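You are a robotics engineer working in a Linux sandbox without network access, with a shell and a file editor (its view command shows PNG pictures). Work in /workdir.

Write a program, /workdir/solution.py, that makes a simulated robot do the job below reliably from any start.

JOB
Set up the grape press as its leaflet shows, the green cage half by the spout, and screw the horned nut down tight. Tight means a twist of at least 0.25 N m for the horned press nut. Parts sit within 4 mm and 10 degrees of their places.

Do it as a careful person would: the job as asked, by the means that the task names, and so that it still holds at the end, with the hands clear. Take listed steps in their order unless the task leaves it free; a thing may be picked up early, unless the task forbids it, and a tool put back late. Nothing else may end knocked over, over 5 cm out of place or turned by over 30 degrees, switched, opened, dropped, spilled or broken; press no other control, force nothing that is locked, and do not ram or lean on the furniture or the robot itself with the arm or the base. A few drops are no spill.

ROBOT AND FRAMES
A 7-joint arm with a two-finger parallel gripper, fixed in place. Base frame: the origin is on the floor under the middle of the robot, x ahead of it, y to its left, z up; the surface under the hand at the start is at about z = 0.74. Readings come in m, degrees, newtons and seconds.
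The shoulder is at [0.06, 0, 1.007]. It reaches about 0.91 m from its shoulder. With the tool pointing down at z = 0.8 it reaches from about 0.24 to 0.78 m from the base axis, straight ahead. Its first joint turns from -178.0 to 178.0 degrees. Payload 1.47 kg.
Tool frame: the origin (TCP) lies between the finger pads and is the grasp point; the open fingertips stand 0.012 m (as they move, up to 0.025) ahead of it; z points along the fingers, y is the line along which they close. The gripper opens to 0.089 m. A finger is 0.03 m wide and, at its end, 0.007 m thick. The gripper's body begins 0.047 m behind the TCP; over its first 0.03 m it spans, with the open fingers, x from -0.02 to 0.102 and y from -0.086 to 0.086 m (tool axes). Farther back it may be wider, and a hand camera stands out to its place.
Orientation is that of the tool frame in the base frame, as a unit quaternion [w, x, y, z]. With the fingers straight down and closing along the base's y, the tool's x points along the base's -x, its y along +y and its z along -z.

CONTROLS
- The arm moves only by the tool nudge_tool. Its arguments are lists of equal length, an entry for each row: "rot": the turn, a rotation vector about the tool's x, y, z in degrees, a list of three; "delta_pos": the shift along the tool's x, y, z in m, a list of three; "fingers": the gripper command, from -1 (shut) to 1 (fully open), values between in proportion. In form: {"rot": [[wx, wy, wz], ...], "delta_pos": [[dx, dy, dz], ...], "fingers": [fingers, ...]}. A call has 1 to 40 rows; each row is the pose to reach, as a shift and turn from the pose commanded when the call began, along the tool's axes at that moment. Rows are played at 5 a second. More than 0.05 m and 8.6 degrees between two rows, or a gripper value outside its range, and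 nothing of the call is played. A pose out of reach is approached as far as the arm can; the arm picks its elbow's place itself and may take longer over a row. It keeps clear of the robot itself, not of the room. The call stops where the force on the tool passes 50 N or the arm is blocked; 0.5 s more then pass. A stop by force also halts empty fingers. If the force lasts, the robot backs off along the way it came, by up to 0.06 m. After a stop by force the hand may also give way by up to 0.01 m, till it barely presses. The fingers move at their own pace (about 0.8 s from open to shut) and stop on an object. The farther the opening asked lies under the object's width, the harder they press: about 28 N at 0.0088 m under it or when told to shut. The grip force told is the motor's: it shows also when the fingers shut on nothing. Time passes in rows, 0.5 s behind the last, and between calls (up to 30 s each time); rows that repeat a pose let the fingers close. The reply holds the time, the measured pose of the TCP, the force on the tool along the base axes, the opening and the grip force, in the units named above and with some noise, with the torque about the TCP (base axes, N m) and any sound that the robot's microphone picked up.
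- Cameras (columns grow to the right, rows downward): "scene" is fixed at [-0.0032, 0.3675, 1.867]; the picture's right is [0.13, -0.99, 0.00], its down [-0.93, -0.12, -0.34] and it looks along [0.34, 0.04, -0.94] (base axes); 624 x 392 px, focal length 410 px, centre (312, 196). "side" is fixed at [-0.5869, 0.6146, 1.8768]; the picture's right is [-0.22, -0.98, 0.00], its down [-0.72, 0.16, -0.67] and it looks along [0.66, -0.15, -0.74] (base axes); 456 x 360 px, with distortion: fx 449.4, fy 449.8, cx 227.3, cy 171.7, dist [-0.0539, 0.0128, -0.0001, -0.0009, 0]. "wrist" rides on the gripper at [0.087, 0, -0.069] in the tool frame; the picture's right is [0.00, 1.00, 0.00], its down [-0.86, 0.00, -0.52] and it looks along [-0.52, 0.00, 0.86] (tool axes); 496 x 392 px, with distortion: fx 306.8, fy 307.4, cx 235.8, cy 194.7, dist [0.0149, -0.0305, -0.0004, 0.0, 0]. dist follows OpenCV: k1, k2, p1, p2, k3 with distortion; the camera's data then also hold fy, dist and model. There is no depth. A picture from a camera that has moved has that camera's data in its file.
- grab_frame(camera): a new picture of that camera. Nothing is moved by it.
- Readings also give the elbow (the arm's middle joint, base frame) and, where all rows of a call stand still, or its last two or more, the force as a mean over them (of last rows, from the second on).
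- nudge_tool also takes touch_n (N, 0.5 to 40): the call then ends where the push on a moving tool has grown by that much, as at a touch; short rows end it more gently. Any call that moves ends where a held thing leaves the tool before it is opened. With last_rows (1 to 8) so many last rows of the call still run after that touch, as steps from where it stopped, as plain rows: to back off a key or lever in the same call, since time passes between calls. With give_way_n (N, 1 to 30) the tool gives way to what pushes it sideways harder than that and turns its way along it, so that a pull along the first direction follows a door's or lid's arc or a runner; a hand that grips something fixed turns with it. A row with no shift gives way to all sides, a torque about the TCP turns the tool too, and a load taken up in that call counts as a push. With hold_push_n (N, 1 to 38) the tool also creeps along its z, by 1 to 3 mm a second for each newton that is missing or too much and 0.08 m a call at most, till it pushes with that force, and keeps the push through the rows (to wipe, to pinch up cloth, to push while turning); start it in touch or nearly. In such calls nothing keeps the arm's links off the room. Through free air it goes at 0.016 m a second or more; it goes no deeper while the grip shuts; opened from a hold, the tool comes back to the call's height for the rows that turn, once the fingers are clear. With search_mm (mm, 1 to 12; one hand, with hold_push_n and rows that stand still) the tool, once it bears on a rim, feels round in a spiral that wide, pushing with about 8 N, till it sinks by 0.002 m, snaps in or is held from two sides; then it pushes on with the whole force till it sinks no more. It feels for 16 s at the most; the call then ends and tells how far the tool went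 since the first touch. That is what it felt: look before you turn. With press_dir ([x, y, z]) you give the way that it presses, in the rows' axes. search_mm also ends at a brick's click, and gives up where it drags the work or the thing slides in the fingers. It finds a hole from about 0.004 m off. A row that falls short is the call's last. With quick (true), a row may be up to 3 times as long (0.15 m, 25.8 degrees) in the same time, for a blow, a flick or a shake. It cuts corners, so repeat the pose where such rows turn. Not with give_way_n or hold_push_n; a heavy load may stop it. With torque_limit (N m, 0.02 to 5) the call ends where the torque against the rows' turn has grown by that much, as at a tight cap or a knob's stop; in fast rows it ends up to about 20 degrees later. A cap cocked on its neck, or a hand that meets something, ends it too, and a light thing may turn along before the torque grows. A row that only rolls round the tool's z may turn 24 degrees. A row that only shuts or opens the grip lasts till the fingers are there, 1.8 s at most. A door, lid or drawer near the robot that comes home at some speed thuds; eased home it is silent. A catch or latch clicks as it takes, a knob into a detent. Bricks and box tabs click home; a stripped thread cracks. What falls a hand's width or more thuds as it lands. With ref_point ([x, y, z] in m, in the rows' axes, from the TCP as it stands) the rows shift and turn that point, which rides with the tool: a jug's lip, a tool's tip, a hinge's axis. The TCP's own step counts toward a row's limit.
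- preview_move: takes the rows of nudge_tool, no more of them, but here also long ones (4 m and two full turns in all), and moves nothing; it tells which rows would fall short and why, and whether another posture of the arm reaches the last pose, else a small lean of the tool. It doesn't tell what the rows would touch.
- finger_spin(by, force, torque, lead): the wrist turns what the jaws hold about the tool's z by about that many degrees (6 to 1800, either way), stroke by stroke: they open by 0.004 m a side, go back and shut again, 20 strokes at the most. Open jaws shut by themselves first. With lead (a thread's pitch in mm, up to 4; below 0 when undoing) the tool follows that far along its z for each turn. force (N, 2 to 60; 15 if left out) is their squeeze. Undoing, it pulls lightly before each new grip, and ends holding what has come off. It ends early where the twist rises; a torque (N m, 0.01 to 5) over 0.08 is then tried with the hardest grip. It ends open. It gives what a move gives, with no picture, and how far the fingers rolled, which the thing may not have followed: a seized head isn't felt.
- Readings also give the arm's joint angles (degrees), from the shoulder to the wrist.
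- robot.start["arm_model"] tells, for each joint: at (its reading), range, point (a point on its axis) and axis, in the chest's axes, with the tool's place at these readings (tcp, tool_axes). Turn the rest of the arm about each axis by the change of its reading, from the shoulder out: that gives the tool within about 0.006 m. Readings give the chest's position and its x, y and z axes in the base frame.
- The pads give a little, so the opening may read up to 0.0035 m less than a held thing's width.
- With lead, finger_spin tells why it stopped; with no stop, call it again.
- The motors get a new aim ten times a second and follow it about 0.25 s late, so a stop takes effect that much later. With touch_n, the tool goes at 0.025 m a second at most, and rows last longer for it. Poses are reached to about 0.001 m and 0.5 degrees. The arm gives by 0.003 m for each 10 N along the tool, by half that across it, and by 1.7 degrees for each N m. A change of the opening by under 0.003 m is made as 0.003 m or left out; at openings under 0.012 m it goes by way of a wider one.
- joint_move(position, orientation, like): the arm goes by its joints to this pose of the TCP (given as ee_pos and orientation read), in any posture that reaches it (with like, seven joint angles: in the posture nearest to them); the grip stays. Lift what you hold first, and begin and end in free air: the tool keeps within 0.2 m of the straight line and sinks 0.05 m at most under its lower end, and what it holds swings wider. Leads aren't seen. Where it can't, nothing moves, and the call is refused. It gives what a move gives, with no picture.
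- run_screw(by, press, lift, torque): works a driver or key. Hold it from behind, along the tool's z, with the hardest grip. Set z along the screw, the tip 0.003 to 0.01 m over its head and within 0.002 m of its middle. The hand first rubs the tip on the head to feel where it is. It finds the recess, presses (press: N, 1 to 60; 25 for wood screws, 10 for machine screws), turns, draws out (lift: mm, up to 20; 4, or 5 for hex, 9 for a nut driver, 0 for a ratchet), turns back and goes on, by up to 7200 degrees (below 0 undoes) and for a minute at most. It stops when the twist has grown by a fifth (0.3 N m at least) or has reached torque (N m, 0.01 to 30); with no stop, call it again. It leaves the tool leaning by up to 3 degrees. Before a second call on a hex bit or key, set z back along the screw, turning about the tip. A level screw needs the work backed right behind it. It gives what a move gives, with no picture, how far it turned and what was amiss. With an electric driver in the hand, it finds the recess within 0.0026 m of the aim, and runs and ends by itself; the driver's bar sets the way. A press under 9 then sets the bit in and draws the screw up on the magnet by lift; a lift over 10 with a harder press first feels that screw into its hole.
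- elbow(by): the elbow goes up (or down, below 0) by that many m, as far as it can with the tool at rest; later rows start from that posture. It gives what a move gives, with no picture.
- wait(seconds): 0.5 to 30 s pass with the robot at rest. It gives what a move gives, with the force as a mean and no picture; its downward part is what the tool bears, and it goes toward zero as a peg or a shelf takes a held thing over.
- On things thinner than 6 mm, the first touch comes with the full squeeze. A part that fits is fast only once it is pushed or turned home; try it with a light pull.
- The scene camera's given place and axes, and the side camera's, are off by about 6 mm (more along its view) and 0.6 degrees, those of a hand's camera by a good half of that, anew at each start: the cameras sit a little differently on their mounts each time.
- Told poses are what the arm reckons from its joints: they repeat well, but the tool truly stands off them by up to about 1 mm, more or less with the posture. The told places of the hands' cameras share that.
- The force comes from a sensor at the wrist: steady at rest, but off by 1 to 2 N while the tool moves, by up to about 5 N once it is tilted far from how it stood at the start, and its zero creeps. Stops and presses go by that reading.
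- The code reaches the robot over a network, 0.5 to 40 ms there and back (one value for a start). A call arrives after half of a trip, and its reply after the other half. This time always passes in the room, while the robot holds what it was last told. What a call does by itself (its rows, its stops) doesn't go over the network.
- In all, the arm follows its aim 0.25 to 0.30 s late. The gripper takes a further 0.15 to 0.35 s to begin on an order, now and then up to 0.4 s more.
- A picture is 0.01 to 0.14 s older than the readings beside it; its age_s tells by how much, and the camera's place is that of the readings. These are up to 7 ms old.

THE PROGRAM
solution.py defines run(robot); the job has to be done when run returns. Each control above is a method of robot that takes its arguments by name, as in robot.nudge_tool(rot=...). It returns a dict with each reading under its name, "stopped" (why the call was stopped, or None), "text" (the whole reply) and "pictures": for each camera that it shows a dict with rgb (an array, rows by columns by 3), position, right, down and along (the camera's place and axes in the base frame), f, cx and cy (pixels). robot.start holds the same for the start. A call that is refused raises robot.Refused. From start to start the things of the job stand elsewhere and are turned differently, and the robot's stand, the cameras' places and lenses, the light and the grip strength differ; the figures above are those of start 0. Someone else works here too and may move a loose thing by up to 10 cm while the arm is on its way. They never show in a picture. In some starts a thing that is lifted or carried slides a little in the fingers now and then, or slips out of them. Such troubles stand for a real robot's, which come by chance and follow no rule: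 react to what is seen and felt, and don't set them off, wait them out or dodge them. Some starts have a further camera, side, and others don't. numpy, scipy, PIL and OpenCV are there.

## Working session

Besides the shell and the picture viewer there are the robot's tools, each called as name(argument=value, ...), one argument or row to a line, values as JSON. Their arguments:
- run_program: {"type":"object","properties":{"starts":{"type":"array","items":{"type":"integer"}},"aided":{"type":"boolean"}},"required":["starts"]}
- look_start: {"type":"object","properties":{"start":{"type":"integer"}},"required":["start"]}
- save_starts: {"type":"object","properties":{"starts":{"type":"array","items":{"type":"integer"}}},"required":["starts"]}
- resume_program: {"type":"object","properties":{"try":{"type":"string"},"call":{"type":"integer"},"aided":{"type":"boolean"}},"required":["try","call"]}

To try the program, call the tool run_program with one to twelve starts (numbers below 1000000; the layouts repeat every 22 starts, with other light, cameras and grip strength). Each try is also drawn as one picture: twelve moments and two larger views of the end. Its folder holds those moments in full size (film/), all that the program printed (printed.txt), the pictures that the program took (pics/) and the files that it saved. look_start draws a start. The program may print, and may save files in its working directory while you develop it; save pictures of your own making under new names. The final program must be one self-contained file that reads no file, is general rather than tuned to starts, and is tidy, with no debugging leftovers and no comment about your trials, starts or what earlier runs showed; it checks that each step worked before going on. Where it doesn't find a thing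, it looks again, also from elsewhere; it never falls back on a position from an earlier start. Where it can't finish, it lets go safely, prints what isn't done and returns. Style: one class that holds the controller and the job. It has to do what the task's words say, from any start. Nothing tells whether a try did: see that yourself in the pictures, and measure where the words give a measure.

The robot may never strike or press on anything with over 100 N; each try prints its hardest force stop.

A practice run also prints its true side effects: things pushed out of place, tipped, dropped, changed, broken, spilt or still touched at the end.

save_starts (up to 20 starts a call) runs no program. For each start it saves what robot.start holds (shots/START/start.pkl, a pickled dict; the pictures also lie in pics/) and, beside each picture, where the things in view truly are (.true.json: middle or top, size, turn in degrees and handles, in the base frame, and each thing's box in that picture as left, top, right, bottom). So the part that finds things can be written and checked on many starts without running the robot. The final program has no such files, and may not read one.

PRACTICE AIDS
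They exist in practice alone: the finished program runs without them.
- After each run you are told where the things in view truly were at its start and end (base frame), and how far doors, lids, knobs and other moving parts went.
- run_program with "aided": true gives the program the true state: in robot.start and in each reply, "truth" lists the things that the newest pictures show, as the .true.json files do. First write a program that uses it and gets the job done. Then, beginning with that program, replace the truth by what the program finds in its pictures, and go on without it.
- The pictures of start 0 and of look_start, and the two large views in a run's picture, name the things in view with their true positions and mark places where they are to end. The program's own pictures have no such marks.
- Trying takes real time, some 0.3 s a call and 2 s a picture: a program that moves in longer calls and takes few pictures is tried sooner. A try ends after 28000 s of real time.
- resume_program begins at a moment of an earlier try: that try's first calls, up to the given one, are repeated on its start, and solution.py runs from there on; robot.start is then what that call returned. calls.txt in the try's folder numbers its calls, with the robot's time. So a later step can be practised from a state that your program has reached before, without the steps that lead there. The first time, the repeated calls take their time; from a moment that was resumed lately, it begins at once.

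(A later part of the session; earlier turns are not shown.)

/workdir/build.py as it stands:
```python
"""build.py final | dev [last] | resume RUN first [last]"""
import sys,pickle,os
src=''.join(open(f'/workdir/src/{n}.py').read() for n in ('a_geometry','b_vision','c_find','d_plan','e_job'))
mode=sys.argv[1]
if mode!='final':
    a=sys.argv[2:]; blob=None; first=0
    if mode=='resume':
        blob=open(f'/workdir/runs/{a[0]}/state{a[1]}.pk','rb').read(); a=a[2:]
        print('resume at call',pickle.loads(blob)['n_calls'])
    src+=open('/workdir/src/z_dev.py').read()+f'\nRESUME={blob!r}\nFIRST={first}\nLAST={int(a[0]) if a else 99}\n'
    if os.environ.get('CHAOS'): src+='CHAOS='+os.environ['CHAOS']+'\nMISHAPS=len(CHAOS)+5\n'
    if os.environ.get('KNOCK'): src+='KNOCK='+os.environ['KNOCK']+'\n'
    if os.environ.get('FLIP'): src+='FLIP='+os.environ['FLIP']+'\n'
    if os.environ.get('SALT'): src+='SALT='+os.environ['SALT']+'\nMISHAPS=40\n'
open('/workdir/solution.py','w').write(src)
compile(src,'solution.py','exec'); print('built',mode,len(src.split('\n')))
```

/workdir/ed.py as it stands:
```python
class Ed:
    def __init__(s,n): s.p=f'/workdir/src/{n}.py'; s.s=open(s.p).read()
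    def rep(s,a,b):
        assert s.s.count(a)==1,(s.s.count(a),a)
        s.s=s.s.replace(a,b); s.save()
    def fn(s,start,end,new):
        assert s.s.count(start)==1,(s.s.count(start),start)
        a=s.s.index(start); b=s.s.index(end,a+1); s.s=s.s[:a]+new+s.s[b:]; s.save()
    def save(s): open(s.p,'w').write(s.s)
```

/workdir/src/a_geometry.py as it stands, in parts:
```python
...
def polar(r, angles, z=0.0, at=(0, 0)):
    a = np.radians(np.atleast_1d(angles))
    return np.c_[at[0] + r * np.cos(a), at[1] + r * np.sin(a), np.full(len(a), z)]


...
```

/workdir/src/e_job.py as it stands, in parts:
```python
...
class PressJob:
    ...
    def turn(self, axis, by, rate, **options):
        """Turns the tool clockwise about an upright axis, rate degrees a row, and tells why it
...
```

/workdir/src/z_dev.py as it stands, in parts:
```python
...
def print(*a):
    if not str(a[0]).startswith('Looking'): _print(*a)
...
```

resume_program(
  try="056_start107",
  call=836,
)

```text
start 107: the program ran to its end; ended at 1857 s after 250 calls; force stops 0; side effects: wj press nut is still touched; picture: runs/057_start107/film.png
truly, at the start (base frame, m): black-banded cage half middle [0.223, 0.734, 0.781], turned -36.0 degrees; green-banded cage half middle [0.126, 0.627, 0.781], turned -43.0 degrees; half-moon board middle [0.53, 0.39, 0.756], turned -42.0 degrees; half-moon board middle [0.754, 0.277, 0.756], turned -43.0 degrees; press block middle [0.429, 0.297, 0.752], turned 40.0 degrees; press block middle [0.495, 0.27, 0.752], turned 57.0 degrees; press block middle [0.55, 0.242, 0.752], turned 37.0 degrees; press block middle [0.549, 0.163, 0.752], turned 40.0 degrees; press block middle [0.627, 0.176, 0.752], turned 45.0 degrees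; press block middle [0.686, 0.106, 0.752], turned 79.0 degrees; spindle sleeve middle [0.349, 0.233, 0.77], turned -11.0 degrees; red pressure plate middle [0.128, 0.487, 0.75], turned -46.0 degrees; brass thrust ring middle [0.22, 0.41, 0.744], turned -49.0 degrees; cage pin middle [0.428, 0.144, 0.779], turned -45.0 degrees; cage pin middle [0.459, 0.114, 0.779], turned -45.0 degrees; brass spout strainer middle [0.495, 0.078, 0.775], turned 45.0 degrees
truly, at the end (base frame, m): black-banded cage half middle [0.4, 0.471, 0.817], turned 135.0 degrees; green-banded cage half middle [0.349, 0.419, 0.817], turned -45.0 degrees; half-moon board middle [0.4, 0.471, 0.792], turned -45.0 degrees; half-moon board middle [0.351, 0.421, 0.793], turned 135.0 degrees; press block middle [0.395, 0.425, 0.802], turned 40.0 degrees; press block middle [0.355, 0.466, 0.802], turned 50.0 degrees; press block middle [0.395, 0.465, 0.826], turned 135.0 degrees; press block middle [0.357, 0.425, 0.826], turned -45.0 degrees; press block middle [0.357, 0.465, 0.85], turned 45.0 degrees; press block middle [0.394, 0.426, 0.85], turned 45.0 degrees; spindle sleeve middle [0.375, 0.445, 0.806], turned 20.0 degrees; red pressure plate middle [0.375, 0.446, 0.872], turned 134.0 degrees; brass thrust ring middle [0.376, 0.446, 0.886], turned -139.0 degrees; cage pin middle [0.442, 0.377, 0.833], turned -179.0 degrees; cage pin middle [0.306, 0.513, 0.833], turned -60.0 degrees; brass spout strainer middle [0.292, 0.361, 0.795], turned -45.0 degrees
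24 64.9 0.0371 [1.0, 1.0, 0.4] -0.15/0.05 -0.12/0.11 -0.11/0.07 -0.22/-0.10 -0.38/-0.15 -0.48/-0.31 -0.50/-0.32 -0.54/-0.33 -0.56/-0.31 -0.45/-0.31 -0.47/-0.31 -0.35/-0.14 -0.35/-0.19 -0.34/-0.16 -0.33/-0.19 -0.30/-0.12 -0.29/-0.13 -0.25/-0.11 -0.21/-0.14 -0.21/-0.05 -0.22/-0.01 -0.10/0.09 -0.10/0.06 -0.24/0.03 -0.31/-0.17
49 28.3 0.0378 [-0.6, 0.1, 0.2] -0.34/-0.24 -0.40/-0.32 -0.42/-0.14 -0.45/-0.15 -0.39/-0.37 -0.35/-0.28 -0.38/-0.33 -0.12/-0.07 -0.27/-0.09 -0.32/-0.07 -0.27/-0.02 -0.08/-0.21 -0.15/-0.04 -0.24/0.05 -0.19/0.04 -0.22/-0.07 -0.10/-0.03 -0.18/-0.12 -0.17/-0.14 -0.15/-0.12 -0.14/-0.12 -0.13/0.09 0.02/-0.05 0.00/0.07 -0.08/0.01
74 -9.0 0.0371 [0.4, 2.6, 0.2] 0.02/-0.06 -0.10/0.07 -0.09/0.05 -0.09/0.03 0.07/0.01 -0.07/0.05 -0.01/-0.06 0.04/0.00 -0.07/0.00 0.04/-0.02 -0.05/0.08 0.07/-0.05 0.01/0.03 -0.04/0.02 0.02/-0.05 0.00/0.04 -0.01/-0.04 0.05/0.01 0.03/0.02 -0.03/-0.03 0.04/0.04 -0.03/-0.03 0.03/-0.04 -0.03/-0.03 0.02/0.00
99 -45.3 0.0371 [-1.0, 2.6, 0.3] 0.00/-0.03 0.06/-0.01 -0.02/-0.03 -0.01/0.06 0.00/0.06 -0.01/0.04 -0.03/0.05 0.04/0.03 -0.02/0.06 0.03/0.03 0.00/0.04 -0.02/0.05 0.01/-0.01 -0.02/-0.03 0.05/0.02 -0.02/0.02 -0.03/-0.02 0.05/-0.02 -0.02/0.00 -0.03/0.03 -0.01/-0.02 0.05/-0.02 -0.03/-0.01 0.03/0.03 0.00/0.02
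124 -81.2 0.0371 [-5.1, -1.3, 1.8] 0.01/-0.02 0.03/-0.03 -0.03/-0.03 0.04/0.03 0.01/0.03 -0.03/0.03 -0.04/0.04 -0.03/-0.01 -0.03/0.01 0.01/-0.03 -0.03/-0.01 0.03/-0.02 -0.03/-0.03 -0.03/0.02 0.00/-0.03 -0.02/-0.03 -0.03/-0.03 -0.02/0.02 0.01/0.02 -0.03/-0.02 -0.02/0.00 -0.03/-0.01 -0.03/-0.01 -0.03/-0.02 -0.02/-0.02
0.0378 [0.1, -0.35, -0.1] [62.5, 17.2, -8.6, 103.7, 2.8, 59.5, 101.3]
```

```bash
cd /workdir && cat > solution.py <<'E'
import numpy as np
def run(robot):
    out=[]
    for k in range(40):
        r=robot.nudge_tool(rot=[[0,0,0.5],[0,0,1.0]],delta_pos=[[0,0,0]]*2,fingers=[-1,-1])
        a=r['moment'][2]
        r=robot.wait(seconds=0.5)
        out.append('%.2f/%.2f'%(a,r['moment'][2]))
        if k%10==9 or r['moment'][2]>1.0: print(k,r['joint angles'][6],r['gripper_width'],r['contact_force'],' '.join(out),r.get('sound')); out=[]
        if r['moment'][2]>1.0: break
    print(r['text'][-300:])
E
```

```text
(no output)
```

resume_program(
  try="056_start107",
  call=836,
)

```text
start 107: the program ran to its end; ended at 1661 s after 52 calls; force stops 0; side effects: wj press nut is still touched; picture: runs/058_start107/film.png
truly, at the start (base frame, m): black-banded cage half middle [0.223, 0.734, 0.781], turned -36.0 degrees; green-banded cage half middle [0.126, 0.627, 0.781], turned -43.0 degrees; half-moon board middle [0.53, 0.39, 0.756], turned -42.0 degrees; half-moon board middle [0.754, 0.277, 0.756], turned -43.0 degrees; press block middle [0.429, 0.297, 0.752], turned 40.0 degrees; press block middle [0.495, 0.27, 0.752], turned 57.0 degrees; press block middle [0.55, 0.242, 0.752], turned 37.0 degrees; press block middle [0.549, 0.163, 0.752], turned 40.0 degrees; press block middle [0.627, 0.176, 0.752], turned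 45.0 degrees; press block middle [0.686, 0.106, 0.752], turned 79.0 degrees; spindle sleeve middle [0.349, 0.233, 0.77], turned -11.0 degrees; red pressure plate middle [0.128, 0.487, 0.75], turned -46.0 degrees; brass thrust ring middle [0.22, 0.41, 0.744], turned -49.0 degrees; cage pin middle [0.428, 0.144, 0.779], turned -45.0 degrees; cage pin middle [0.459, 0.114, 0.779], turned -45.0 degrees; brass spout strainer middle [0.495, 0.078, 0.775], turned 45.0 degrees
truly, at the end (base frame, m): black-banded cage half middle [0.4, 0.471, 0.817], turned 135.0 degrees; green-banded cage half middle [0.349, 0.419, 0.817], turned -45.0 degrees; half-moon board middle [0.4, 0.47, 0.792], turned -45.0 degrees; half-moon board middle [0.351, 0.42, 0.792], turned 135.0 degrees; press block middle [0.395, 0.424, 0.802], turned 40.0 degrees; press block middle [0.355, 0.465, 0.802], turned 50.0 degrees; press block middle [0.395, 0.464, 0.826], turned 134.0 degrees; press block middle [0.357, 0.424, 0.826], turned -46.0 degrees; press block middle [0.357, 0.464, 0.85], turned 44.0 degrees; press block middle [0.394, 0.425, 0.85], turned 44.0 degrees; red pressure plate middle [0.375, 0.444, 0.871], turned 133.0 degrees; brass thrust ring middle [0.375, 0.444, 0.886], turned -141.0 degrees; cage pin middle [0.442, 0.377, 0.833], turned -179.0 degrees; cage pin middle [0.306, 0.513, 0.833], turned -60.0 degrees; brass spout strainer middle [0.292, 0.361, 0.795], turned -45.0 degrees; horned press nut middle [0.375, 0.445, 0.91], turned 147.0 degrees
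9 109.8 0.0381 [0.7, -0.4, 0.0] 0.06/0.27 0.49/0.30 0.63/0.30 0.58/0.49 0.64/0.52 0.64/0.52 0.54/0.59 0.82/0.74 0.78/0.69 0.83/0.58 None
19 119.1 0.0381 [-0.4, -0.6, 0.1] 0.92/0.51 0.79/0.80 0.89/0.84 0.67/0.53 0.75/0.90 0.86/0.66 0.72/0.63 0.95/0.88 1.03/0.94 0.92/1.00 None
25 124.9 0.0384 [0.6, -1.2, 0.2] 0.91/0.78 1.06/0.71 0.96/0.73 0.93/0.77 1.23/0.76 1.28/1.15 None
-1.2, 0.2]
mean force: [0.49, -0.85, 0.22]
moment: [0.19, 0.17, 1.15]
gripper_width: 0.0384
grip_force: 24.9
joint angles: [64.7, 17.3, -11.0, 103.8, 3.6, 59.4, 124.9]
elbow: [0.127, 0.1192, 1.272]
chest position: [-0.0, 0.0001, 1.0071]
chest axes: [[1.0, 0.0, 0.0], [0.0, 1.0, 0.0], [0.0, 0.0, 1.0]]
```

```bash
cd /workdir && tail -10 runs/056_start115/calls.txt; cat > solution.py <<'E'
import numpy as np
def run(robot):
    out=[]
    for k in range(40):
        r=robot.nudge_tool(rot=[[0,0,-0.75],[0,0,-1.5]],delta_pos=[[0,0,0]]*2,fingers=[-1,-1])
        a=r['moment'][2]
        r=robot.wait(seconds=0.5)
        out.append('%.2f/%.2f'%(a,r['moment'][2]))
        if k%20==19: print(k,r['joint angles'][6],r['gripper_width'],r['contact_force'],' '.join(out)); out=[]
    print(robot.start['gripper_width'],robot.start['moment'],robot.start['joint angles'])
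E
```

```text
932 1827.3 s nudge_tool
933 1828.3 s wait
934 1829.5 s nudge_tool
935 1831.5 s nudge_tool
936 1832.8 s nudge_tool
937 1834.3 s wait
938 1836.1 s nudge_tool
939 1838.1 s nudge_tool
940 1838.8 s nudge_tool
941 1840.8 s nudge_tool
```

resume_program(
  try="056_start115",
  call=934,
)

```text
start 115: the program ran to its end; ended at 1910 s after 80 calls; force stops 0; side effects: wj press nut is still touched; picture: runs/059_start115/film.png
truly, at the start (base frame, m): black-banded cage half middle [0.19, 0.761, 0.781], turned -26.0 degrees; green-banded cage half middle [0.05, 0.703, 0.781], turned -43.0 degrees; half-moon board middle [0.47, 0.476, 0.756], turned -46.0 degrees; half-moon board middle [0.623, 0.273, 0.756], turned -37.0 degrees; press block middle [0.317, 0.313, 0.752], turned 63.0 degrees; press block middle [0.409, 0.308, 0.752], turned 45.0 degrees; press block middle [0.455, 0.29, 0.752], turned 46.0 degrees; press block middle [0.472, 0.235, 0.752], turned 36.0 degrees; press block middle [0.513, 0.193, 0.752], turned 40.0 degrees; press block middle [0.594, 0.144, 0.752], turned 47.0 degrees; spindle sleeve middle [0.279, 0.395, 0.77], turned -11.0 degrees; red pressure plate middle [0.003, 0.542, 0.75], turned -47.0 degrees; brass thrust ring middle [0.18, 0.508, 0.744], turned -57.0 degrees; cage pin middle [0.358, 0.215, 0.779], turned -45.0 degrees; cage pin middle [0.388, 0.185, 0.779], turned -45.0 degrees; brass spout strainer middle [0.424, 0.148, 0.775], turned 45.0 degrees
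truly, at the end (base frame, m): black-banded cage half middle [0.33, 0.543, 0.817], turned 135.0 degrees; green-banded cage half middle [0.278, 0.491, 0.817], turned -45.0 degrees; half-moon board middle [0.328, 0.542, 0.792], turned -45.0 degrees; half-moon board middle [0.281, 0.491, 0.792], turned 134.0 degrees; press block middle [0.323, 0.497, 0.802], turned 40.0 degrees; press block middle [0.324, 0.536, 0.826], turned 132.0 degrees; press block middle [0.285, 0.499, 0.826], turned 133.0 degrees; press block middle [0.285, 0.537, 0.802], turned 49.0 degrees; press block middle [0.287, 0.537, 0.85], turned 42.0 degrees; press block middle [0.323, 0.498, 0.85], turned 42.0 degrees; spindle sleeve middle [0.305, 0.516, 0.806], turned 94.0 degrees; red pressure plate middle [0.304, 0.517, 0.872], turned -48.0 degrees; brass thrust ring middle [0.305, 0.517, 0.886], turned 150.0 degrees; cage pin middle [0.372, 0.449, 0.833], turned 180.0 degrees; cage pin middle [0.236, 0.585, 0.833], turned 60.0 degrees; brass spout strainer middle [0.221, 0.433, 0.795], turned -45.0 degrees
19 -77.6 0.0376 [0.3, 0.7, -0.1] -0.20/-0.02 -0.17/-0.02 -0.22/-0.07 -0.31/-0.13 -0.53/-0.24 -0.56/-0.22 -0.57/-0.29 -0.54/-0.37 -0.44/-0.26 -0.38/-0.30 -0.49/-0.26 -0.46/-0.31 -0.40/-0.26 -0.41/-0.32 -0.39/-0.30 -0.35/-0.26 -0.30/-0.20 -0.33/-0.24 -0.27/-0.24 -0.34/-0.14
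39 -106.4 0.038 [3.5, 1.6, -0.4] -0.24/-0.17 -0.23/-0.18 -0.19/-0.12 -0.26/-0.15 -0.22/-0.17 -0.23/-0.21 -0.25/-0.16 -0.24/-0.12 -0.23/-0.08 -0.22/-0.11 -0.19/-0.11 -0.22/-0.10 -0.21/-0.14 -0.21/-0.14 -0.19/-0.09 -0.19/-0.13 -0.12/-0.12 -0.18/-0.07 -0.18/-0.06 -0.15/-0.03
0.0376 [0.09, -0.12, -0.27] [52.2, 22.3, 14.6, 96.9, -6.1, 61.6, -49.0]
```

```bash
cd /workdir && python3 - <<'E'
from ed import Ed
e=Ed('e_job')
e.rep('''                rate, limit = (2.5, 0.18) if slack < 1.5 else (7, 0.35)    # a late stop drags the stack round
                stiff = self.turn(axis, 160 - self.reading["joint angles"][6], rate,
                                  hold_push_n=4, torque_limit=limit)
''','''                stiff = self.turn(axis, 160 - self.reading["joint angles"][6], 2.5 if slack < 1.5 else 7,
                                  hold_push_n=4, torque_limit=0.35)
''')
e=Ed('d_plan')
e.rep('''THREAD_TOP = 163
''','''THREAD_TOP = 163
# The nut drags the stack round, so each layer is set ahead of the one below: by so many degrees
# round the spindle, and by so many about its own middle.
AHEAD, ASKEW = 1.25, 0.75
''')
e.rep('''polar(27, side + 90 * layer)[0, :2],
           z=BOARD_TOP + 24 * layer, yaw=90 * layer,''','''polar(27, side + (90 + AHEAD) * layer)[0, :2],
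           z=BOARD_TOP + 24 * layer, yaw=(90 + ASKEW) * layer,''')
e.rep('''z=PLATE_SEAT, yaw=90, entry''','''z=PLATE_SEAT, yaw=90 + 3 * ASKEW, entry''')
E
awk 'length>110{print FILENAME": "FNR}' src/[a-e]_*.py; python3 build.py final; cp -r src src_bak11; cp solution.py solution_final_bak11.py; python3 -m pyflakes solution.py 2>&1 | head; grep -n "#" solution.py | grep -v -- "-----" | cut -c1-140; head -30 solution.py
```

```text
built final 1939
python3.13: No module named pyflakes
95:# A model is a list of pieces. An "edge" piece holds samples of [point, direction, radius]; a
96:# radius makes the sample the outline of a round body. A "solid" piece is a convex body.
370:    limits[3], limits[5, 0] = (25, 168), 7    # the elbow stays bent, the hand clear of the arm
679:    if name == "sleeve" and abs(pose[2, 2]) < 0.65:    # lying, it has a glint much clearer than its flanks
734:    if name == "sleeve":    # it takes on the colours round it
743:        if cv2.contourArea(patch) > 2500:    # the leaflet, whose drawings could mislead
851:        buried *= not any(sits(name, pose, seat, 1.3) for seat in seats)    # the models have no bores
854:        spared = dict(board=0.15, plate=0.35).get(name, 0) * (pose[2, 2] < -0.3)    # its faintest edges
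884:# The nut drags the stack round, so each layer is set ahead of the one below: by so many degrees
885:# round the spindle, and by so many about its own middle.
947:    pinches = dict(    # point, width, yaw, roll
973:# The tilts at which a part may be left on the table, the best first. All other parts are flat
974:# and fall upright even from a steep tilt.
1013:    if name == "strainer":    # its slot holds it more exactly than it can be seen
1020:CRUISE = 235    # mm over the table at which the hand and its load clear everything
1021:LEEWAY = 21     # mm that a carried part keeps over the table
1022:SAG = 11        # mm more that it keeps over things, in case it slides down in the fingers
1023:TIGHT = 0.5     # N m
1024:TRIES = 12      # so often a step may fail before the job is given up
1025:MOVES = 100     # so many moves the whole job may take
1035:        self.aim = self.tool    # the pose last commanded
1036:        self.fingers = OPEN     # the opening asked, in mm
1037:        self.mount = CAMERA     # the wrist camera in the tool frame
1040:        self.area = None        # the bounds of the table top that is known
1041:        self.things = []        # all that is known to stand on the table or in the press
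1043:        self.slots = {}         # for each kind, the slot of the rack that was emptied last
1044:        self.focus = None       # where the part in work was last known to be
1045:        self.grips = lru_cache(None)(grips)    # kept, so that their costs can follow how they fare
1047:        self.doubts = Counter()    # how often each check by sight has failed at the present step
1690:            thing.in_hand = inv(view.tool) @ raised(expected, -45)    # it may dangle
1700:        if thing.name == "block":    # seen from one end, it seems to lie 1 mm farther off than it does
1707:        for wide in (0.25, 0.4):    # so much of the way in from the lobby is left for the last
1757:        plan.pick.way.cost += 0.7    # if this try fails, another grip is preferred
1895:        for task, thing in product(self.to_do()[:1], self.loose()):    # it may have fallen into place
"""Sets up the grape press as its leaflet shows and screws the horned nut down tight.

Every part is known by a small model of its edges. The wrist camera finds the parts, and the
models are fitted to its pictures before each grasp, in the hand and after each placing.
Models are written in mm, poses are 4 x 4 matrices in m, and angles are in degrees.
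"""
from collections import Counter
from functools import lru_cache
from itertools import islice, product
from types import SimpleNamespace as Bag

import cv2
import numpy as np
from numpy.linalg import inv, norm
from scipy.ndimage import maximum_filter1d
from scipy.spatial import ConvexHull
from scipy.spatial.transform import Rotation

MM = 0.001


# ---------------------------------------------------------------- poses

def frame(x=0.0, y=0.0, z=0.0, yaw=0.0, pitch=0.0, roll=0.0):
    """A pose from a place in mm and three angles."""
    pose = np.eye(4)
    pose[:3, :3] = Rotation.from_euler("ZYX", [yaw, pitch, roll], degrees=True).as_matrix()
    pose[:3, 3] = np.array([x, y, z]) * MM
    return pose
```

run_program(
  starts=[122,123,124,125,126,127,128,129,130,131,132,133],
)

```text
start 122: the program ran to its end; ended at 1680 s after 876 calls; force stops 0; side effects: none; picture: runs/060_start122/film.png
truly, at the start (base frame, m): black-banded cage half middle [0.271, 0.655, 0.781], turned -45.0 degrees; green-banded cage half middle [0.144, 0.602, 0.781], turned -48.0 degrees; half-moon board middle [0.606, 0.399, 0.756], turned -64.0 degrees; half-moon board middle [0.779, 0.317, 0.756], turned -65.0 degrees; press block middle [0.449, 0.312, 0.752], turned 51.0 degrees; press block middle [0.455, 0.25, 0.752], turned 45.0 degrees; press block middle [0.535, 0.26, 0.752], turned 44.0 degrees; press block middle [0.562, 0.179, 0.752], turned 39.0 degrees; press block middle [0.621, 0.144, 0.752], turned 43.0 degrees; press block middle [0.743, 0.157, 0.752], turned 49.0 degrees; spindle sleeve middle [0.325, 0.183, 0.77], turned -45.0 degrees; red pressure plate middle [0.233, 0.436, 0.75], turned -58.0 degrees; brass thrust ring middle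 [0.174, 0.341, 0.744], turned -65.0 degrees; cage pin middle [0.428, 0.144, 0.779], turned -45.0 degrees; cage pin middle [0.459, 0.114, 0.779], turned -45.0 degrees; brass spout strainer middle [0.495, 0.078, 0.775], turned 45.0 degrees
truly, at the end (base frame, m): black-banded cage half middle [0.4, 0.473, 0.817], turned 135.0 degrees; green-banded cage half middle [0.348, 0.42, 0.817], turned -45.0 degrees; half-moon board middle [0.399, 0.471, 0.792], turned -44.0 degrees; half-moon board middle [0.35, 0.422, 0.792], turned 136.0 degrees; press block middle [0.356, 0.466, 0.802], turned -130.0 degrees; press block middle [0.394, 0.426, 0.802], turned -140.0 degrees; press block middle [0.393, 0.465, 0.826], turned 136.0 degrees; press block middle [0.356, 0.427, 0.826], turned 136.0 degrees; press block middle [0.356, 0.464, 0.85], turned 46.0 degrees; press block middle [0.395, 0.427, 0.85], turned -134.0 degrees; spindle sleeve middle [0.375, 0.446, 0.806], turned 44.0 degrees; red pressure plate middle [0.375, 0.446, 0.872], turned -43.0 degrees; brass thrust ring middle [0.376, 0.446, 0.886], turned -36.0 degrees; cage pin middle [0.442, 0.378, 0.833], turned -180.0 degrees; cage pin middle [0.307, 0.514, 0.833], turned -122.0 degrees; brass spout strainer middle [0.292, 0.362, 0.795], turned 135.0 degrees
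The press is set up and tight.

start 123: the program ran to its end; ended at 1537 s after 818 calls; force stops 0; side effects: none; picture: runs/060_start123/film.png
truly, at the start (base frame, m): black-banded cage half middle [0.298, 0.647, 0.781], turned -55.0 degrees; green-banded cage half middle [0.155, 0.571, 0.781], turned -38.0 degrees; half-moon board middle [0.538, 0.436, 0.756], turned -68.0 degrees; half-moon board middle [0.688, 0.304, 0.756], turned -69.0 degrees; press block middle [0.272, 0.301, 0.752], turned 73.0 degrees; press block middle [0.437, 0.276, 0.752], turned 59.0 degrees; press block middle [0.531, 0.254, 0.752], turned 41.0 degrees; press block middle [0.581, 0.221, 0.752], turned 41.0 degrees; press block middle [0.617, 0.162, 0.752], turned 25.0 degrees; press block middle [0.731, 0.147, 0.752], turned 31.0 degrees; spindle sleeve middle [0.308, 0.2, 0.77], turned -25.0 degrees; red pressure plate middle [0.08, 0.468, 0.75], turned -16.0 degrees; brass thrust ring middle [0.221, 0.412, 0.744], turned -12.0 degrees; cage pin middle [0.428, 0.144, 0.779], turned -45.0 degrees; cage pin middle [0.459, 0.114, 0.779], turned -45.0 degrees; brass spout strainer middle [0.495, 0.078, 0.775], turned 45.0 degrees
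truly, at the end (base frame, m): black-banded cage half middle [0.401, 0.472, 0.817], turned 135.0 degrees; green-banded cage half middle [0.349, 0.42, 0.817], turned -45.0 degrees; half-moon board middle [0.4, 0.47, 0.792], turned -45.0 degrees; half-moon board middle [0.351, 0.42, 0.792], turned 135.0 degrees; press block middle [0.356, 0.465, 0.802], turned -130.0 degrees; press block middle [0.394, 0.426, 0.802], turned 40.0 degrees; press block middle [0.393, 0.464, 0.826], turned 134.0 degrees; press block middle [0.355, 0.426, 0.826], turned 134.0 degrees; press block middle [0.356, 0.464, 0.85], turned 44.0 degrees; press block middle [0.393, 0.425, 0.85], turned -136.0 degrees; spindle sleeve middle [0.374, 0.446, 0.806], turned 65.0 degrees; red pressure plate middle [0.374, 0.446, 0.871], turned 134.0 degrees; brass thrust ring middle [0.375, 0.446, 0.886], turned -165.0 degrees; cage pin middle [0.443, 0.377, 0.833], turned 180.0 degrees; cage pin middle [0.306, 0.513, 0.833], turned 60.0 degrees; brass spout strainer middle [0.291, 0.361, 0.796], turned 135.0 degrees
The press is set up and tight.

start 124: the program ran to its end; ended at 1802 s after 958 calls; force stops 0; side effects: none; picture: runs/060_start124/film.png
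truly, at the start (base frame, m): black-banded cage half middle [0.324, 0.65, 0.781], turned -26.0 degrees; green-banded cage half middle [0.144, 0.569, 0.781], turned -44.0 degrees; half-moon board middle [0.536, 0.42, 0.756], turned -31.0 degrees; half-moon board middle [0.728, 0.208, 0.756], turned -39.0 degrees; press block middle [0.42, 0.298, 0.752], turned 55.0 degrees; press block middle [0.49, 0.259, 0.752], turned 36.0 degrees; press block middle [0.522, 0.204, 0.752], turned 52.0 degrees; press block middle [0.555, 0.165, 0.752], turned 52.0 degrees; press block middle [0.617, 0.292, 0.752], turned 36.0 degrees; press block middle [0.631, 0.1, 0.752], turned 32.0 degrees; spindle sleeve middle [0.316, 0.205, 0.77], turned -13.0 degrees; red pressure plate middle [0.091, 0.451, 0.75], turned -44.0 degrees; brass thrust ring middle [0.223, 0.421, 0.744], turned -15.0 degrees; cage pin middle [0.428, 0.144, 0.779], turned -45.0 degrees; cage pin middle [0.459, 0.114, 0.779], turned -45.0 degrees; brass spout strainer middle [0.495, 0.078, 0.775], turned 45.0 degrees
truly, at the end (base frame, m): black-banded cage half middle [0.401, 0.471, 0.817], turned 135.0 degrees; green-banded cage half middle [0.349, 0.42, 0.817], turned -45.0 degrees; half-moon board middle [0.4, 0.47, 0.792], turned -45.0 degrees; half-moon board middle [0.351, 0.42, 0.792], turned 134.0 degrees; press block middle [0.395, 0.425, 0.802], turned -140.0 degrees; press block middle [0.395, 0.465, 0.826], turned 132.0 degrees; press block middle [0.356, 0.465, 0.802], turned 48.0 degrees; press block middle [0.356, 0.427, 0.826], turned 133.0 degrees; press block middle [0.393, 0.425, 0.85], turned 48.0 degrees; press block middle [0.357, 0.466, 0.85], turned -138.0 degrees; spindle sleeve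 middle [0.375, 0.446, 0.806], turned 77.0 degrees; red pressure plate middle [0.375, 0.447, 0.871], turned -48.0 degrees; brass thrust ring middle [0.376, 0.446, 0.886], turned -125.0 degrees; cage pin middle [0.443, 0.378, 0.833], turned -180.0 degrees; cage pin middle [0.306, 0.513, 0.833], turned 75.0 degrees; brass spout strainer middle [0.291, 0.363, 0.795], turned 135.0 degrees
Looking again: the strainer slipped out of the fingers.
Looking again: the fingers closed to 0 mm on the block.
The press is set up and tight.

start 125: the program ran to its end; ended at 679 s after 387 calls; force stops 0; side effects: none; picture: runs/060_start125/film.png
truly, at the start (base frame, m): black-banded cage half middle [0.283, 0.683, 0.781], turned -56.0 degrees; green-banded cage half middle [0.178, 0.568, 0.781], turned -38.0 degrees; half-moon board middle [0.567, 0.419, 0.756], turned -46.0 degrees; half-moon board middle [0.745, 0.288, 0.756], turned -77.0 degrees; press block middle [0.465, 0.364, 0.752], turned 64.0 degrees; press block middle [0.502, 0.305, 0.752], turned 43.0 degrees; press block middle [0.493, 0.218, 0.752], turned 52.0 degrees; press block middle [0.544, 0.168, 0.752], turned 48.0 degrees; press block middle [0.626, 0.159, 0.752], turned 32.0 degrees; press block middle [0.707, 0.119, 0.752], turned 82.0 degrees; spindle sleeve middle [0.353, 0.256, 0.77], turned -11.0 degrees; red pressure plate middle [0.069, 0.48, 0.75], turned -45.0 degrees; brass thrust ring middle [0.184, 0.396, 0.744], turned -21.0 degrees; cage pin middle [0.428, 0.144, 0.779], turned -45.0 degrees; cage pin middle [0.459, 0.114, 0.779], turned -45.0 degrees; brass spout strainer middle [0.495, 0.078, 0.775], turned 45.0 degrees
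truly, at the end (base frame, m): black-banded cage half middle [0.283, 0.683, 0.781], turned -56.0 degrees; green-banded cage half middle [0.178, 0.568, 0.781], turned -38.0 degrees; half-moon board middle [0.567, 0.419, 0.756], turned -46.0 degrees; half-moon board middle [0.745, 0.288, 0.756], turned -77.0 degrees; press block middle [0.465, 0.364, 0.752], turned 64.0 degrees; press block middle [0.502, 0.305, 0.752], turned 43.0 degrees; press block middle [0.493, 0.218, 0.752], turned 52.0 degrees; press block middle [0.544, 0.168, 0.752], turned 48.0 degrees; press block middle [0.626, 0.159, 0.752], turned 32.0 degrees; press block middle [0.707, 0.119, 0.752], turned 82.0 degrees; spindle sleeve middle [0.375, 0.234, 0.77], turned -146.0 degrees; red pressure plate middle [0.069, 0.48, 0.75], turned -45.0 degrees; brass thrust ring middle [0.184, 0.396, 0.744], turned -21.0 degrees; cage pin middle [0.428, 0.144, 0.779], turned -45.0 degrees; cage pin middle [0.459, 0.114, 0.779], turned -45.0 degrees; brass spout strainer middle [0.331, 0.333, 0.743], turned 157.0 degrees
Looking again: the strainer slipped out of the fingers.
Looking again: no way was found to take the strainer.
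Looking again: no way was found to take the strainer.
Looking again: no way was found to take the strainer.
Looking again: no way was found to take the strainer.
Looking again: no way was found to take the strainer.
Looking again: no way was found to take the strainer.
Looking again: no way was found to take the strainer.
Looking again: no way was found to take the strainer.
Looking again: no way was found to take the strainer.
Looking again: no way was found to take the strainer.
Stopping: no way was found to take the strainer.
Not done: strainer in the spout, sleeve on the spindle, back board, front board, block of layer 1, block of layer 1, block of layer 2, block of layer 2, block of layer 3, block of layer 3, black cage half, green cage half, first pin, second pin, pressure plate, thrust ring, horned nut, tightening the nut.

start 126: the program ran to its end; ended at 1907 s after 968 calls; force stops 0; side effects: none; picture: runs/060_start126/film.png
truly, at the start (base frame, m): black-banded cage half middle [0.22, 0.699, 0.781], turned -43.0 degrees; green-banded cage half middle [0.162, 0.581, 0.781], turned -40.0 degrees; half-moon board middle [0.555, 0.369, 0.756], turned -53.0 degrees; half-moon board middle [0.734, 0.228, 0.756], turned -54.0 degrees; press block middle [0.329, 0.312, 0.752], turned 35.0 degrees; press block middle [0.483, 0.269, 0.752], turned 44.0 degrees; press block middle [0.516, 0.231, 0.752], turned 52.0 degrees; press block middle [0.637, 0.304, 0.752], turned 40.0 degrees; press block middle [0.623, 0.183, 0.752], turned 32.0 degrees; press block middle [0.566, 0.02, 0.752], turned 20.0 degrees; spindle sleeve middle [0.362, 0.233, 0.77], turned -15.0 degrees; red pressure plate middle [0.081, 0.481, 0.75], turned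 -54.0 degrees; brass thrust ring middle [0.172, 0.387, 0.744], turned -71.0 degrees; cage pin middle [0.428, 0.144, 0.779], turned -45.0 degrees; cage pin middle [0.459, 0.114, 0.779], turned -45.0 degrees; brass spout strainer middle [0.495, 0.078, 0.775], turned 45.0 degrees
truly, at the end (base frame, m): black-banded cage half middle [0.401, 0.472, 0.817], turned 135.0 degrees; green-banded cage half middle [0.349, 0.419, 0.817], turned -45.0 degrees; half-moon board middle [0.4, 0.471, 0.792], turned -44.0 degrees; half-moon board middle [0.351, 0.421, 0.792], turned 134.0 degrees; press block middle [0.395, 0.425, 0.802], turned -140.0 degrees; press block middle [0.355, 0.465, 0.802], turned -130.0 degrees; press block middle [0.393, 0.465, 0.826], turned 136.0 degrees; press block middle [0.356, 0.425, 0.826], turned -43.0 degrees; press block middle [0.354, 0.462, 0.85], turned -133.0 degrees; press block middle [0.395, 0.426, 0.85], turned 47.0 degrees; spindle sleeve middle [0.375, 0.446, 0.806], turned -104.0 degrees; red pressure plate middle [0.374, 0.444, 0.872], turned 138.0 degrees; brass thrust ring middle [0.375, 0.445, 0.886], turned -159.0 degrees; cage pin middle [0.444, 0.377, 0.833], turned -180.0 degrees; cage pin middle [0.306, 0.513, 0.833], turned 30.0 degrees; brass spout strainer middle [0.291, 0.362, 0.795], turned -45.0 degrees
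Looking again: the fingers closed to 0 mm on the board.
Looking again: the board did not go down to its seat.
The press is set up and tight.

start 127: the program ran to its end; ended at 1822 s after 899 calls; force stops 0; side effects: none; picture: runs/060_start127/film.png
truly, at the start (base frame, m): black-banded cage half middle [0.275, 0.651, 0.781], turned -44.0 degrees; green-banded cage half middle [0.127, 0.605, 0.781], turned -39.0 degrees; half-moon board middle [0.551, 0.384, 0.756], turned -37.0 degrees; half-moon board middle [0.773, 0.315, 0.756], turned -35.0 degrees; press block middle [0.419, 0.254, 0.752], turned 45.0 degrees; press block middle [0.483, 0.25, 0.752], turned 43.0 degrees; press block middle [0.506, 0.209, 0.752], turned 46.0 degrees; press block middle [0.559, 0.174, 0.752], turned 56.0 degrees; press block middle [0.66, 0.193, 0.752], turned 35.0 degrees; press block middle [0.712, 0.17, 0.752], turned 39.0 degrees; spindle sleeve middle [0.301, 0.265, 0.77], turned -29.0 degrees; red pressure plate middle [0.081, 0.479, 0.75], turned -27.0 degrees; brass thrust ring middle [0.2, 0.327, 0.744], turned -48.0 degrees; cage pin middle [0.428, 0.144, 0.779], turned -45.0 degrees; cage pin middle [0.459, 0.114, 0.779], turned -45.0 degrees; brass spout strainer middle [0.495, 0.078, 0.775], turned 45.0 degrees
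truly, at the end (base frame, m): black-banded cage half middle [0.401, 0.471, 0.817], turned 135.0 degrees; green-banded cage half middle [0.349, 0.419, 0.817], turned -45.0 degrees; half-moon board middle [0.399, 0.47, 0.792], turned -44.0 degrees; half-moon board middle [0.35, 0.421, 0.792], turned 136.0 degrees; press block middle [0.395, 0.424, 0.802], turned -140.0 degrees; press block middle [0.394, 0.465, 0.826], turned -46.0 degrees; press block middle [0.356, 0.427, 0.826], turned -46.0 degrees; press block middle [0.355, 0.466, 0.802], turned -140.0 degrees; press block middle [0.355, 0.464, 0.85], turned -137.0 degrees; press block middle [0.395, 0.427, 0.85], turned 44.0 degrees; spindle sleeve middle [0.374, 0.446, 0.806], turned 150.0 degrees; red pressure plate middle [0.374, 0.447, 0.871], turned -46.0 degrees; brass thrust ring middle [0.375, 0.446, 0.886], turned -52.0 degrees; cage pin middle [0.442, 0.377, 0.833], turned -180.0 degrees; cage pin middle [0.307, 0.513, 0.833], turned 0.0 degrees; brass spout strainer middle [0.292, 0.363, 0.795], turned -45.0 degrees
Looking again: the fingers closed to 0 mm on the board.
Looking again: a seated part does not show in its place.
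The press is set up and tight.

start 128: the program ran to its end; ended at 1549 s after 825 calls; force stops 0; side effects: none; picture: runs/060_start128/film.png
truly, at the start (base frame, m): black-banded cage half middle [0.235, 0.694, 0.781], turned -54.0 degrees; green-banded cage half middle [0.172, 0.556, 0.781], turned -48.0 degrees; half-moon board middle [0.535, 0.398, 0.756], turned -61.0 degrees; half-moon board middle [0.7, 0.236, 0.756], turned -44.0 degrees; press block middle [0.359, 0.267, 0.752], turned 47.0 degrees; press block middle [0.485, 0.259, 0.752], turned 51.0 degrees; press block middle [0.508, 0.203, 0.752], turned 51.0 degrees; press block middle [0.576, 0.19, 0.752], turned 48.0 degrees; press block middle [0.58, 0.124, 0.752], turned 41.0 degrees; press block middle [0.581, 0.048, 0.752], turned 58.0 degrees; spindle sleeve middle [0.25, 0.247, 0.77], turned -50.0 degrees; red pressure plate middle [0.058, 0.469, 0.75], turned -42.0 degrees; brass thrust ring middle [0.135, 0.416, 0.744], turned -34.0 degrees; cage pin middle [0.428, 0.144, 0.779], turned -45.0 degrees; cage pin middle [0.459, 0.114, 0.779], turned -45.0 degrees; brass spout strainer middle [0.495, 0.078, 0.775], turned 45.0 degrees
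truly, at the end (base frame, m): black-banded cage half middle [0.401, 0.472, 0.817], turned 135.0 degrees; green-banded cage half middle [0.349, 0.419, 0.817], turned -45.0 degrees; half-moon board middle [0.4, 0.47, 0.792], turned -45.0 degrees; half-moon board middle [0.35, 0.421, 0.792], turned 135.0 degrees; press block middle [0.395, 0.425, 0.802], turned 40.0 degrees; press block middle [0.356, 0.465, 0.802], turned 49.0 degrees; press block middle [0.394, 0.465, 0.826], turned 133.0 degrees; press block middle [0.357, 0.428, 0.826], turned 134.0 degrees; press block middle [0.356, 0.465, 0.85], turned 43.0 degrees; press block middle [0.394, 0.427, 0.85], turned 44.0 degrees; spindle sleeve middle [0.375, 0.447, 0.806], turned 100.0 degrees; red pressure plate middle [0.376, 0.446, 0.871], turned -46.0 degrees; brass thrust ring middle [0.375, 0.446, 0.886], turned -22.0 degrees; cage pin middle [0.442, 0.378, 0.833], turned 180.0 degrees; cage pin middle [0.307, 0.513, 0.833], turned 45.0 degrees; brass spout strainer middle [0.29, 0.362, 0.796], turned -45.0 degrees
The press is set up and tight.

start 129: the program ran to its end; ended at 1633 s after 858 calls; force stops 0; side effects: none; picture: runs/060_start129/film.png
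truly, at the start (base frame, m): black-banded cage half middle [0.223, 0.734, 0.781], turned -36.0 degrees; green-banded cage half middle [0.126, 0.627, 0.781], turned -43.0 degrees; half-moon board middle [0.53, 0.39, 0.756], turned -42.0 degrees; half-moon board middle [0.754, 0.277, 0.756], turned -43.0 degrees; press block middle [0.429, 0.297, 0.752], turned 40.0 degrees; press block middle [0.495, 0.27, 0.752], turned 57.0 degrees; press block middle [0.55, 0.242, 0.752], turned 37.0 degrees; press block middle [0.549, 0.163, 0.752], turned 40.0 degrees; press block middle [0.627, 0.176, 0.752], turned 45.0 degrees; press block middle [0.686, 0.106, 0.752], turned 79.0 degrees; spindle sleeve middle [0.349, 0.233, 0.77], turned -11.0 degrees; red pressure plate middle [0.128, 0.487, 0.75], turned -46.0 degrees; brass thrust ring middle [0.22, 0.41, 0.744], turned -49.0 degrees; cage pin middle [0.428, 0.144, 0.779], turned -45.0 degrees; cage pin middle [0.459, 0.114, 0.779], turned -45.0 degrees; brass spout strainer middle [0.495, 0.078, 0.775], turned 45.0 degrees
truly, at the end (base frame, m): black-banded cage half middle [0.401, 0.472, 0.817], turned 135.0 degrees; green-banded cage half middle [0.348, 0.419, 0.817], turned -45.0 degrees; half-moon board middle [0.4, 0.47, 0.792], turned -46.0 degrees; half-moon board middle [0.351, 0.421, 0.792], turned 135.0 degrees; press block middle [0.396, 0.424, 0.802], turned 40.0 degrees; press block middle [0.356, 0.466, 0.802], turned 48.0 degrees; press block middle [0.395, 0.466, 0.826], turned 132.0 degrees; press block middle [0.356, 0.427, 0.826], turned -47.0 degrees; press block middle [0.356, 0.467, 0.85], turned 42.0 degrees; press block middle [0.394, 0.427, 0.85], turned 43.0 degrees; spindle sleeve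 middle [0.375, 0.446, 0.806], turned -70.0 degrees; red pressure plate middle [0.375, 0.447, 0.871], turned -48.0 degrees; brass thrust ring middle [0.376, 0.446, 0.886], turned -129.0 degrees; cage pin middle [0.443, 0.377, 0.833], turned -180.0 degrees; cage pin middle [0.307, 0.514, 0.833], turned -15.0 degrees; brass spout strainer middle [0.292, 0.362, 0.795], turned 136.0 degrees
Looking again: the fingers closed to 0 mm on the board.
The press is set up and tight.

start 130: the program ran to its end; ended at 1712 s after 865 calls; force stops 0; side effects: none; picture: runs/060_start130/film.png
truly, at the start (base frame, m): black-banded cage half middle [0.284, 0.734, 0.781], turned -51.0 degrees; green-banded cage half middle [0.174, 0.573, 0.781], turned -42.0 degrees; half-moon board middle [0.531, 0.387, 0.756], turned -52.0 degrees; half-moon board middle [0.66, 0.254, 0.756], turned -48.0 degrees; press block middle [0.327, 0.283, 0.752], turned 48.0 degrees; press block middle [0.475, 0.239, 0.752], turned 37.0 degrees; press block middle [0.51, 0.194, 0.752], turned 53.0 degrees; press block middle [0.57, 0.178, 0.752], turned 45.0 degrees; press block middle [0.612, 0.142, 0.752], turned 38.0 degrees; press block middle [0.703, 0.152, 0.752], turned 47.0 degrees; spindle sleeve middle [0.381, 0.209, 0.77], turned -40.0 degrees; red pressure plate middle [0.098, 0.472, 0.75], turned -18.0 degrees; brass thrust ring middle [0.159, 0.351, 0.744], turned -53.0 degrees; cage pin middle [0.428, 0.144, 0.779], turned -45.0 degrees; cage pin middle [0.459, 0.114, 0.779], turned -45.0 degrees; brass spout strainer middle [0.495, 0.078, 0.775], turned 45.0 degrees
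truly, at the end (base frame, m): black-banded cage half middle [0.401, 0.472, 0.817], turned 135.0 degrees; green-banded cage half middle [0.348, 0.42, 0.817], turned -45.0 degrees; half-moon board middle [0.4, 0.471, 0.792], turned -44.0 degrees; half-moon board middle [0.35, 0.421, 0.792], turned 135.0 degrees; press block middle [0.393, 0.426, 0.85], turned 43.0 degrees; press block middle [0.356, 0.466, 0.802], turned 49.0 degrees; press block middle [0.394, 0.425, 0.802], turned -140.0 degrees; press block middle [0.393, 0.464, 0.826], turned 133.0 degrees; press block middle [0.357, 0.425, 0.826], turned -46.0 degrees; press block middle [0.355, 0.465, 0.85], turned -136.0 degrees; spindle sleeve middle [0.375, 0.446, 0.806], turned -130.0 degrees; red pressure plate middle [0.373, 0.445, 0.872], turned 133.0 degrees; brass thrust ring middle [0.375, 0.446, 0.886], turned -126.0 degrees; cage pin middle [0.443, 0.377, 0.833], turned -180.0 degrees; cage pin middle [0.306, 0.513, 0.833], turned 45.0 degrees; brass spout strainer middle [0.291, 0.362, 0.795], turned 135.0 degrees
Looking again: the fingers closed to 0 mm on the ring.
The press is set up and tight.

start 131: the program ran to its end; ended at 1580 s after 833 calls; force stops 0; side effects: none; picture: runs/060_start131/film.png
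truly, at the start (base frame, m): black-banded cage half middle [0.288, 0.754, 0.781], turned -56.0 degrees; green-banded cage half middle [0.196, 0.634, 0.781], turned -53.0 degrees; half-moon board middle [0.586, 0.372, 0.756], turned -51.0 degrees; half-moon board middle [0.724, 0.206, 0.756], turned -37.0 degrees; press block middle [0.428, 0.285, 0.752], turned 49.0 degrees; press block middle [0.467, 0.24, 0.752], turned 26.0 degrees; press block middle [0.533, 0.214, 0.752], turned 40.0 degrees; press block middle [0.551, 0.151, 0.752], turned 47.0 degrees; press block middle [0.619, 0.14, 0.752], turned 46.0 degrees; press block middle [0.599, 0.039, 0.752], turned 36.0 degrees; spindle sleeve middle [0.342, 0.3, 0.77], turned -63.0 degrees; red pressure plate middle [0.129, 0.491, 0.75], turned -30.0 degrees; brass thrust ring middle [0.192, 0.374, 0.744], turned -62.0 degrees; cage pin middle [0.428, 0.144, 0.779], turned -45.0 degrees; cage pin middle [0.459, 0.114, 0.779], turned -45.0 degrees; brass spout strainer middle [0.495, 0.078, 0.775], turned 45.0 degrees
truly, at the end (base frame, m): black-banded cage half middle [0.401, 0.472, 0.817], turned 135.0 degrees; green-banded cage half middle [0.349, 0.419, 0.817], turned -45.0 degrees; half-moon board middle [0.4, 0.47, 0.792], turned -46.0 degrees; half-moon board middle [0.35, 0.421, 0.792], turned 135.0 degrees; press block middle [0.394, 0.424, 0.802], turned 40.0 degrees; press block middle [0.355, 0.465, 0.802], turned 50.0 degrees; press block middle [0.393, 0.465, 0.826], turned 135.0 degrees; press block middle [0.358, 0.425, 0.826], turned -45.0 degrees; press block middle [0.355, 0.463, 0.85], turned 46.0 degrees; press block middle [0.394, 0.426, 0.85], turned 46.0 degrees; spindle sleeve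 middle [0.375, 0.446, 0.806], turned -15.0 degrees; red pressure plate middle [0.376, 0.445, 0.872], turned 137.0 degrees; brass thrust ring middle [0.375, 0.444, 0.886], turned -63.0 degrees; cage pin middle [0.443, 0.377, 0.833], turned 180.0 degrees; cage pin middle [0.307, 0.514, 0.833], turned 45.0 degrees; brass spout strainer middle [0.291, 0.361, 0.796], turned 135.0 degrees
The press is set up and tight.

start 132: the program ran to its end; ended at 5102 s after 2414 calls; force stops 0; side effects: none; picture: runs/060_start132/film.png
truly, at the start (base frame, m): black-banded cage half middle [0.285, 0.693, 0.781], turned -76.0 degrees; green-banded cage half middle [0.151, 0.603, 0.781], turned -45.0 degrees; half-moon board middle [0.539, 0.393, 0.756], turned -65.0 degrees; half-moon board middle [0.719, 0.216, 0.756], turned -58.0 degrees; press block middle [0.436, 0.305, 0.752], turned 73.0 degrees; press block middle [0.489, 0.25, 0.752], turned 43.0 degrees; press block middle [0.544, 0.226, 0.752], turned 39.0 degrees; press block middle [0.564, 0.179, 0.752], turned 48.0 degrees; press block middle [0.606, 0.136, 0.752], turned 39.0 degrees; press block middle [0.666, 0.088, 0.752], turned 68.0 degrees; spindle sleeve middle [0.263, 0.254, 0.77], turned -52.0 degrees; red pressure plate middle [0.11, 0.519, 0.75], turned -48.0 degrees; brass thrust ring middle [0.198, 0.416, 0.744], turned -34.0 degrees; cage pin middle [0.428, 0.144, 0.779], turned -45.0 degrees; cage pin middle [0.459, 0.114, 0.779], turned -45.0 degrees; brass spout strainer middle [0.495, 0.078, 0.775], turned 45.0 degrees
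truly, at the end (base frame, m): black-banded cage half middle [0.504, 0.232, 0.781], turned -39.0 degrees; green-banded cage half middle [0.346, 0.418, 0.817], turned -47.0 degrees; half-moon board middle [0.399, 0.471, 0.793], turned -45.0 degrees; half-moon board middle [0.351, 0.421, 0.793], turned 135.0 degrees; press block middle [0.395, 0.428, 0.85], turned 47.0 degrees; press block middle [0.354, 0.464, 0.802], turned -130.0 degrees; press block middle [0.395, 0.425, 0.802], turned -140.0 degrees; press block middle [0.357, 0.425, 0.826], turned 136.0 degrees; press block middle [0.394, 0.465, 0.826], turned -44.0 degrees; press block middle [0.356, 0.463, 0.85], turned -133.0 degrees; spindle sleeve middle [0.375, 0.445, 0.806], turned 23.0 degrees; red pressure plate middle [0.11, 0.519, 0.75], turned -48.0 degrees; brass thrust ring middle [0.198, 0.416, 0.744], turned -34.0 degrees; cage pin middle [0.428, 0.144, 0.779], turned -87.0 degrees; cage pin middle [0.459, 0.114, 0.779], turned -45.0 degrees; brass spout strainer middle [0.292, 0.361, 0.795], turned -45.0 degrees
Looking again: the fingers closed to 0 mm on the block.
Looking again: the block slipped out of the fingers.
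Looking again: a seated part does not show in its place.
Looking again: a seated part does not show in its place.
Looking again: a seated part does not show in its place.
Looking again: the hand did not get to its place (stopped in row 4: the force on the tool changed by as much as was asked; the commanded pose now lies on the row's line, as far along as the tool got).
Looking again: a seated part does not show in its place.
Looking again: a seated part does not show in its place.
Looking again: the block slipped out of the fingers.
Looking again: the hand did not get to its place (stopped in row 3: the force on the tool changed by as much as was asked; the commanded pose now lies on the row's line, as far along as the tool got).
Looking again: a seated part does not show in its place.
Looking again: the hand did not get to its place (stopped in row 4: the force on the tool changed by as much as was asked; the commanded pose now lies on the row's line, as far along as the tool got).
Looking again: the black does not lie in the fingers as it should.
Looking again: the black slipped out of the fingers.
Looking again: the black does not show in the fingers as it should.
Looking again: the black did not stay as it was put.
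Looking again: a seated part does not show in its place.
Looking again: the black did not go down to its seat.
Looking again: a seated part does not show in its place.
Looking again: the black did not stay as it was put.
Looking again: the black did not stay as it was put.
Looking again: the black did not stay as it was put.
Stopping: the black does not lie in the fingers as it should.
Not done: black cage half, first pin, second pin, pressure plate, thrust ring, horned nut, tightening the nut.

start 133: the program ran to its end; ended at 1606 s after 826 calls; force stops 0; side effects: none; picture: runs/060_start133/film.png
truly, at the start (base frame, m): black-banded cage half middle [0.27, 0.638, 0.781], turned -44.0 degrees; green-banded cage half middle [0.151, 0.603, 0.781], turned -45.0 degrees; half-moon board middle [0.552, 0.379, 0.756], turned -10.0 degrees; half-moon board middle [0.704, 0.241, 0.756], turned -37.0 degrees; press block middle [0.414, 0.315, 0.752], turned 40.0 degrees; press block middle [0.463, 0.271, 0.752], turned 36.0 degrees; press block middle [0.51, 0.207, 0.752], turned 37.0 degrees; press block middle [0.587, 0.201, 0.752], turned 55.0 degrees; press block middle [0.626, 0.161, 0.752], turned 38.0 degrees; press block middle [0.635, 0.048, 0.752], turned 47.0 degrees; spindle sleeve middle [0.335, 0.222, 0.77], turned -33.0 degrees; red pressure plate middle [0.115, 0.5, 0.75], turned -65.0 degrees; brass thrust ring middle [0.227, 0.448, 0.744], turned -74.0 degrees; cage pin middle [0.428, 0.144, 0.779], turned -45.0 degrees; cage pin middle [0.459, 0.114, 0.779], turned -45.0 degrees; brass spout strainer middle [0.495, 0.078, 0.775], turned 45.0 degrees
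truly, at the end (base frame, m): black-banded cage half middle [0.401, 0.471, 0.817], turned 135.0 degrees; green-banded cage half middle [0.35, 0.419, 0.817], turned -45.0 degrees; half-moon board middle [0.399, 0.471, 0.792], turned -45.0 degrees; half-moon board middle [0.351, 0.42, 0.792], turned 134.0 degrees; press block middle [0.395, 0.425, 0.85], turned 52.0 degrees; press block middle [0.394, 0.426, 0.802], turned 40.0 degrees; press block middle [0.355, 0.465, 0.802], turned 50.0 degrees; press block middle [0.392, 0.465, 0.826], turned 136.0 degrees; press block middle [0.356, 0.426, 0.826], turned -44.0 degrees; press block middle [0.355, 0.463, 0.85], turned 47.0 degrees; spindle sleeve middle [0.375, 0.446, 0.806], turned -79.0 degrees; red pressure plate middle [0.375, 0.445, 0.872], turned 138.0 degrees; brass thrust ring middle [0.375, 0.446, 0.886], turned 121.0 degrees; cage pin middle [0.443, 0.377, 0.833], turned -180.0 degrees; cage pin middle [0.306, 0.513, 0.833], turned 45.0 degrees; brass spout strainer middle [0.29, 0.362, 0.795], turned 135.0 degrees
The press is set up and tight.
```

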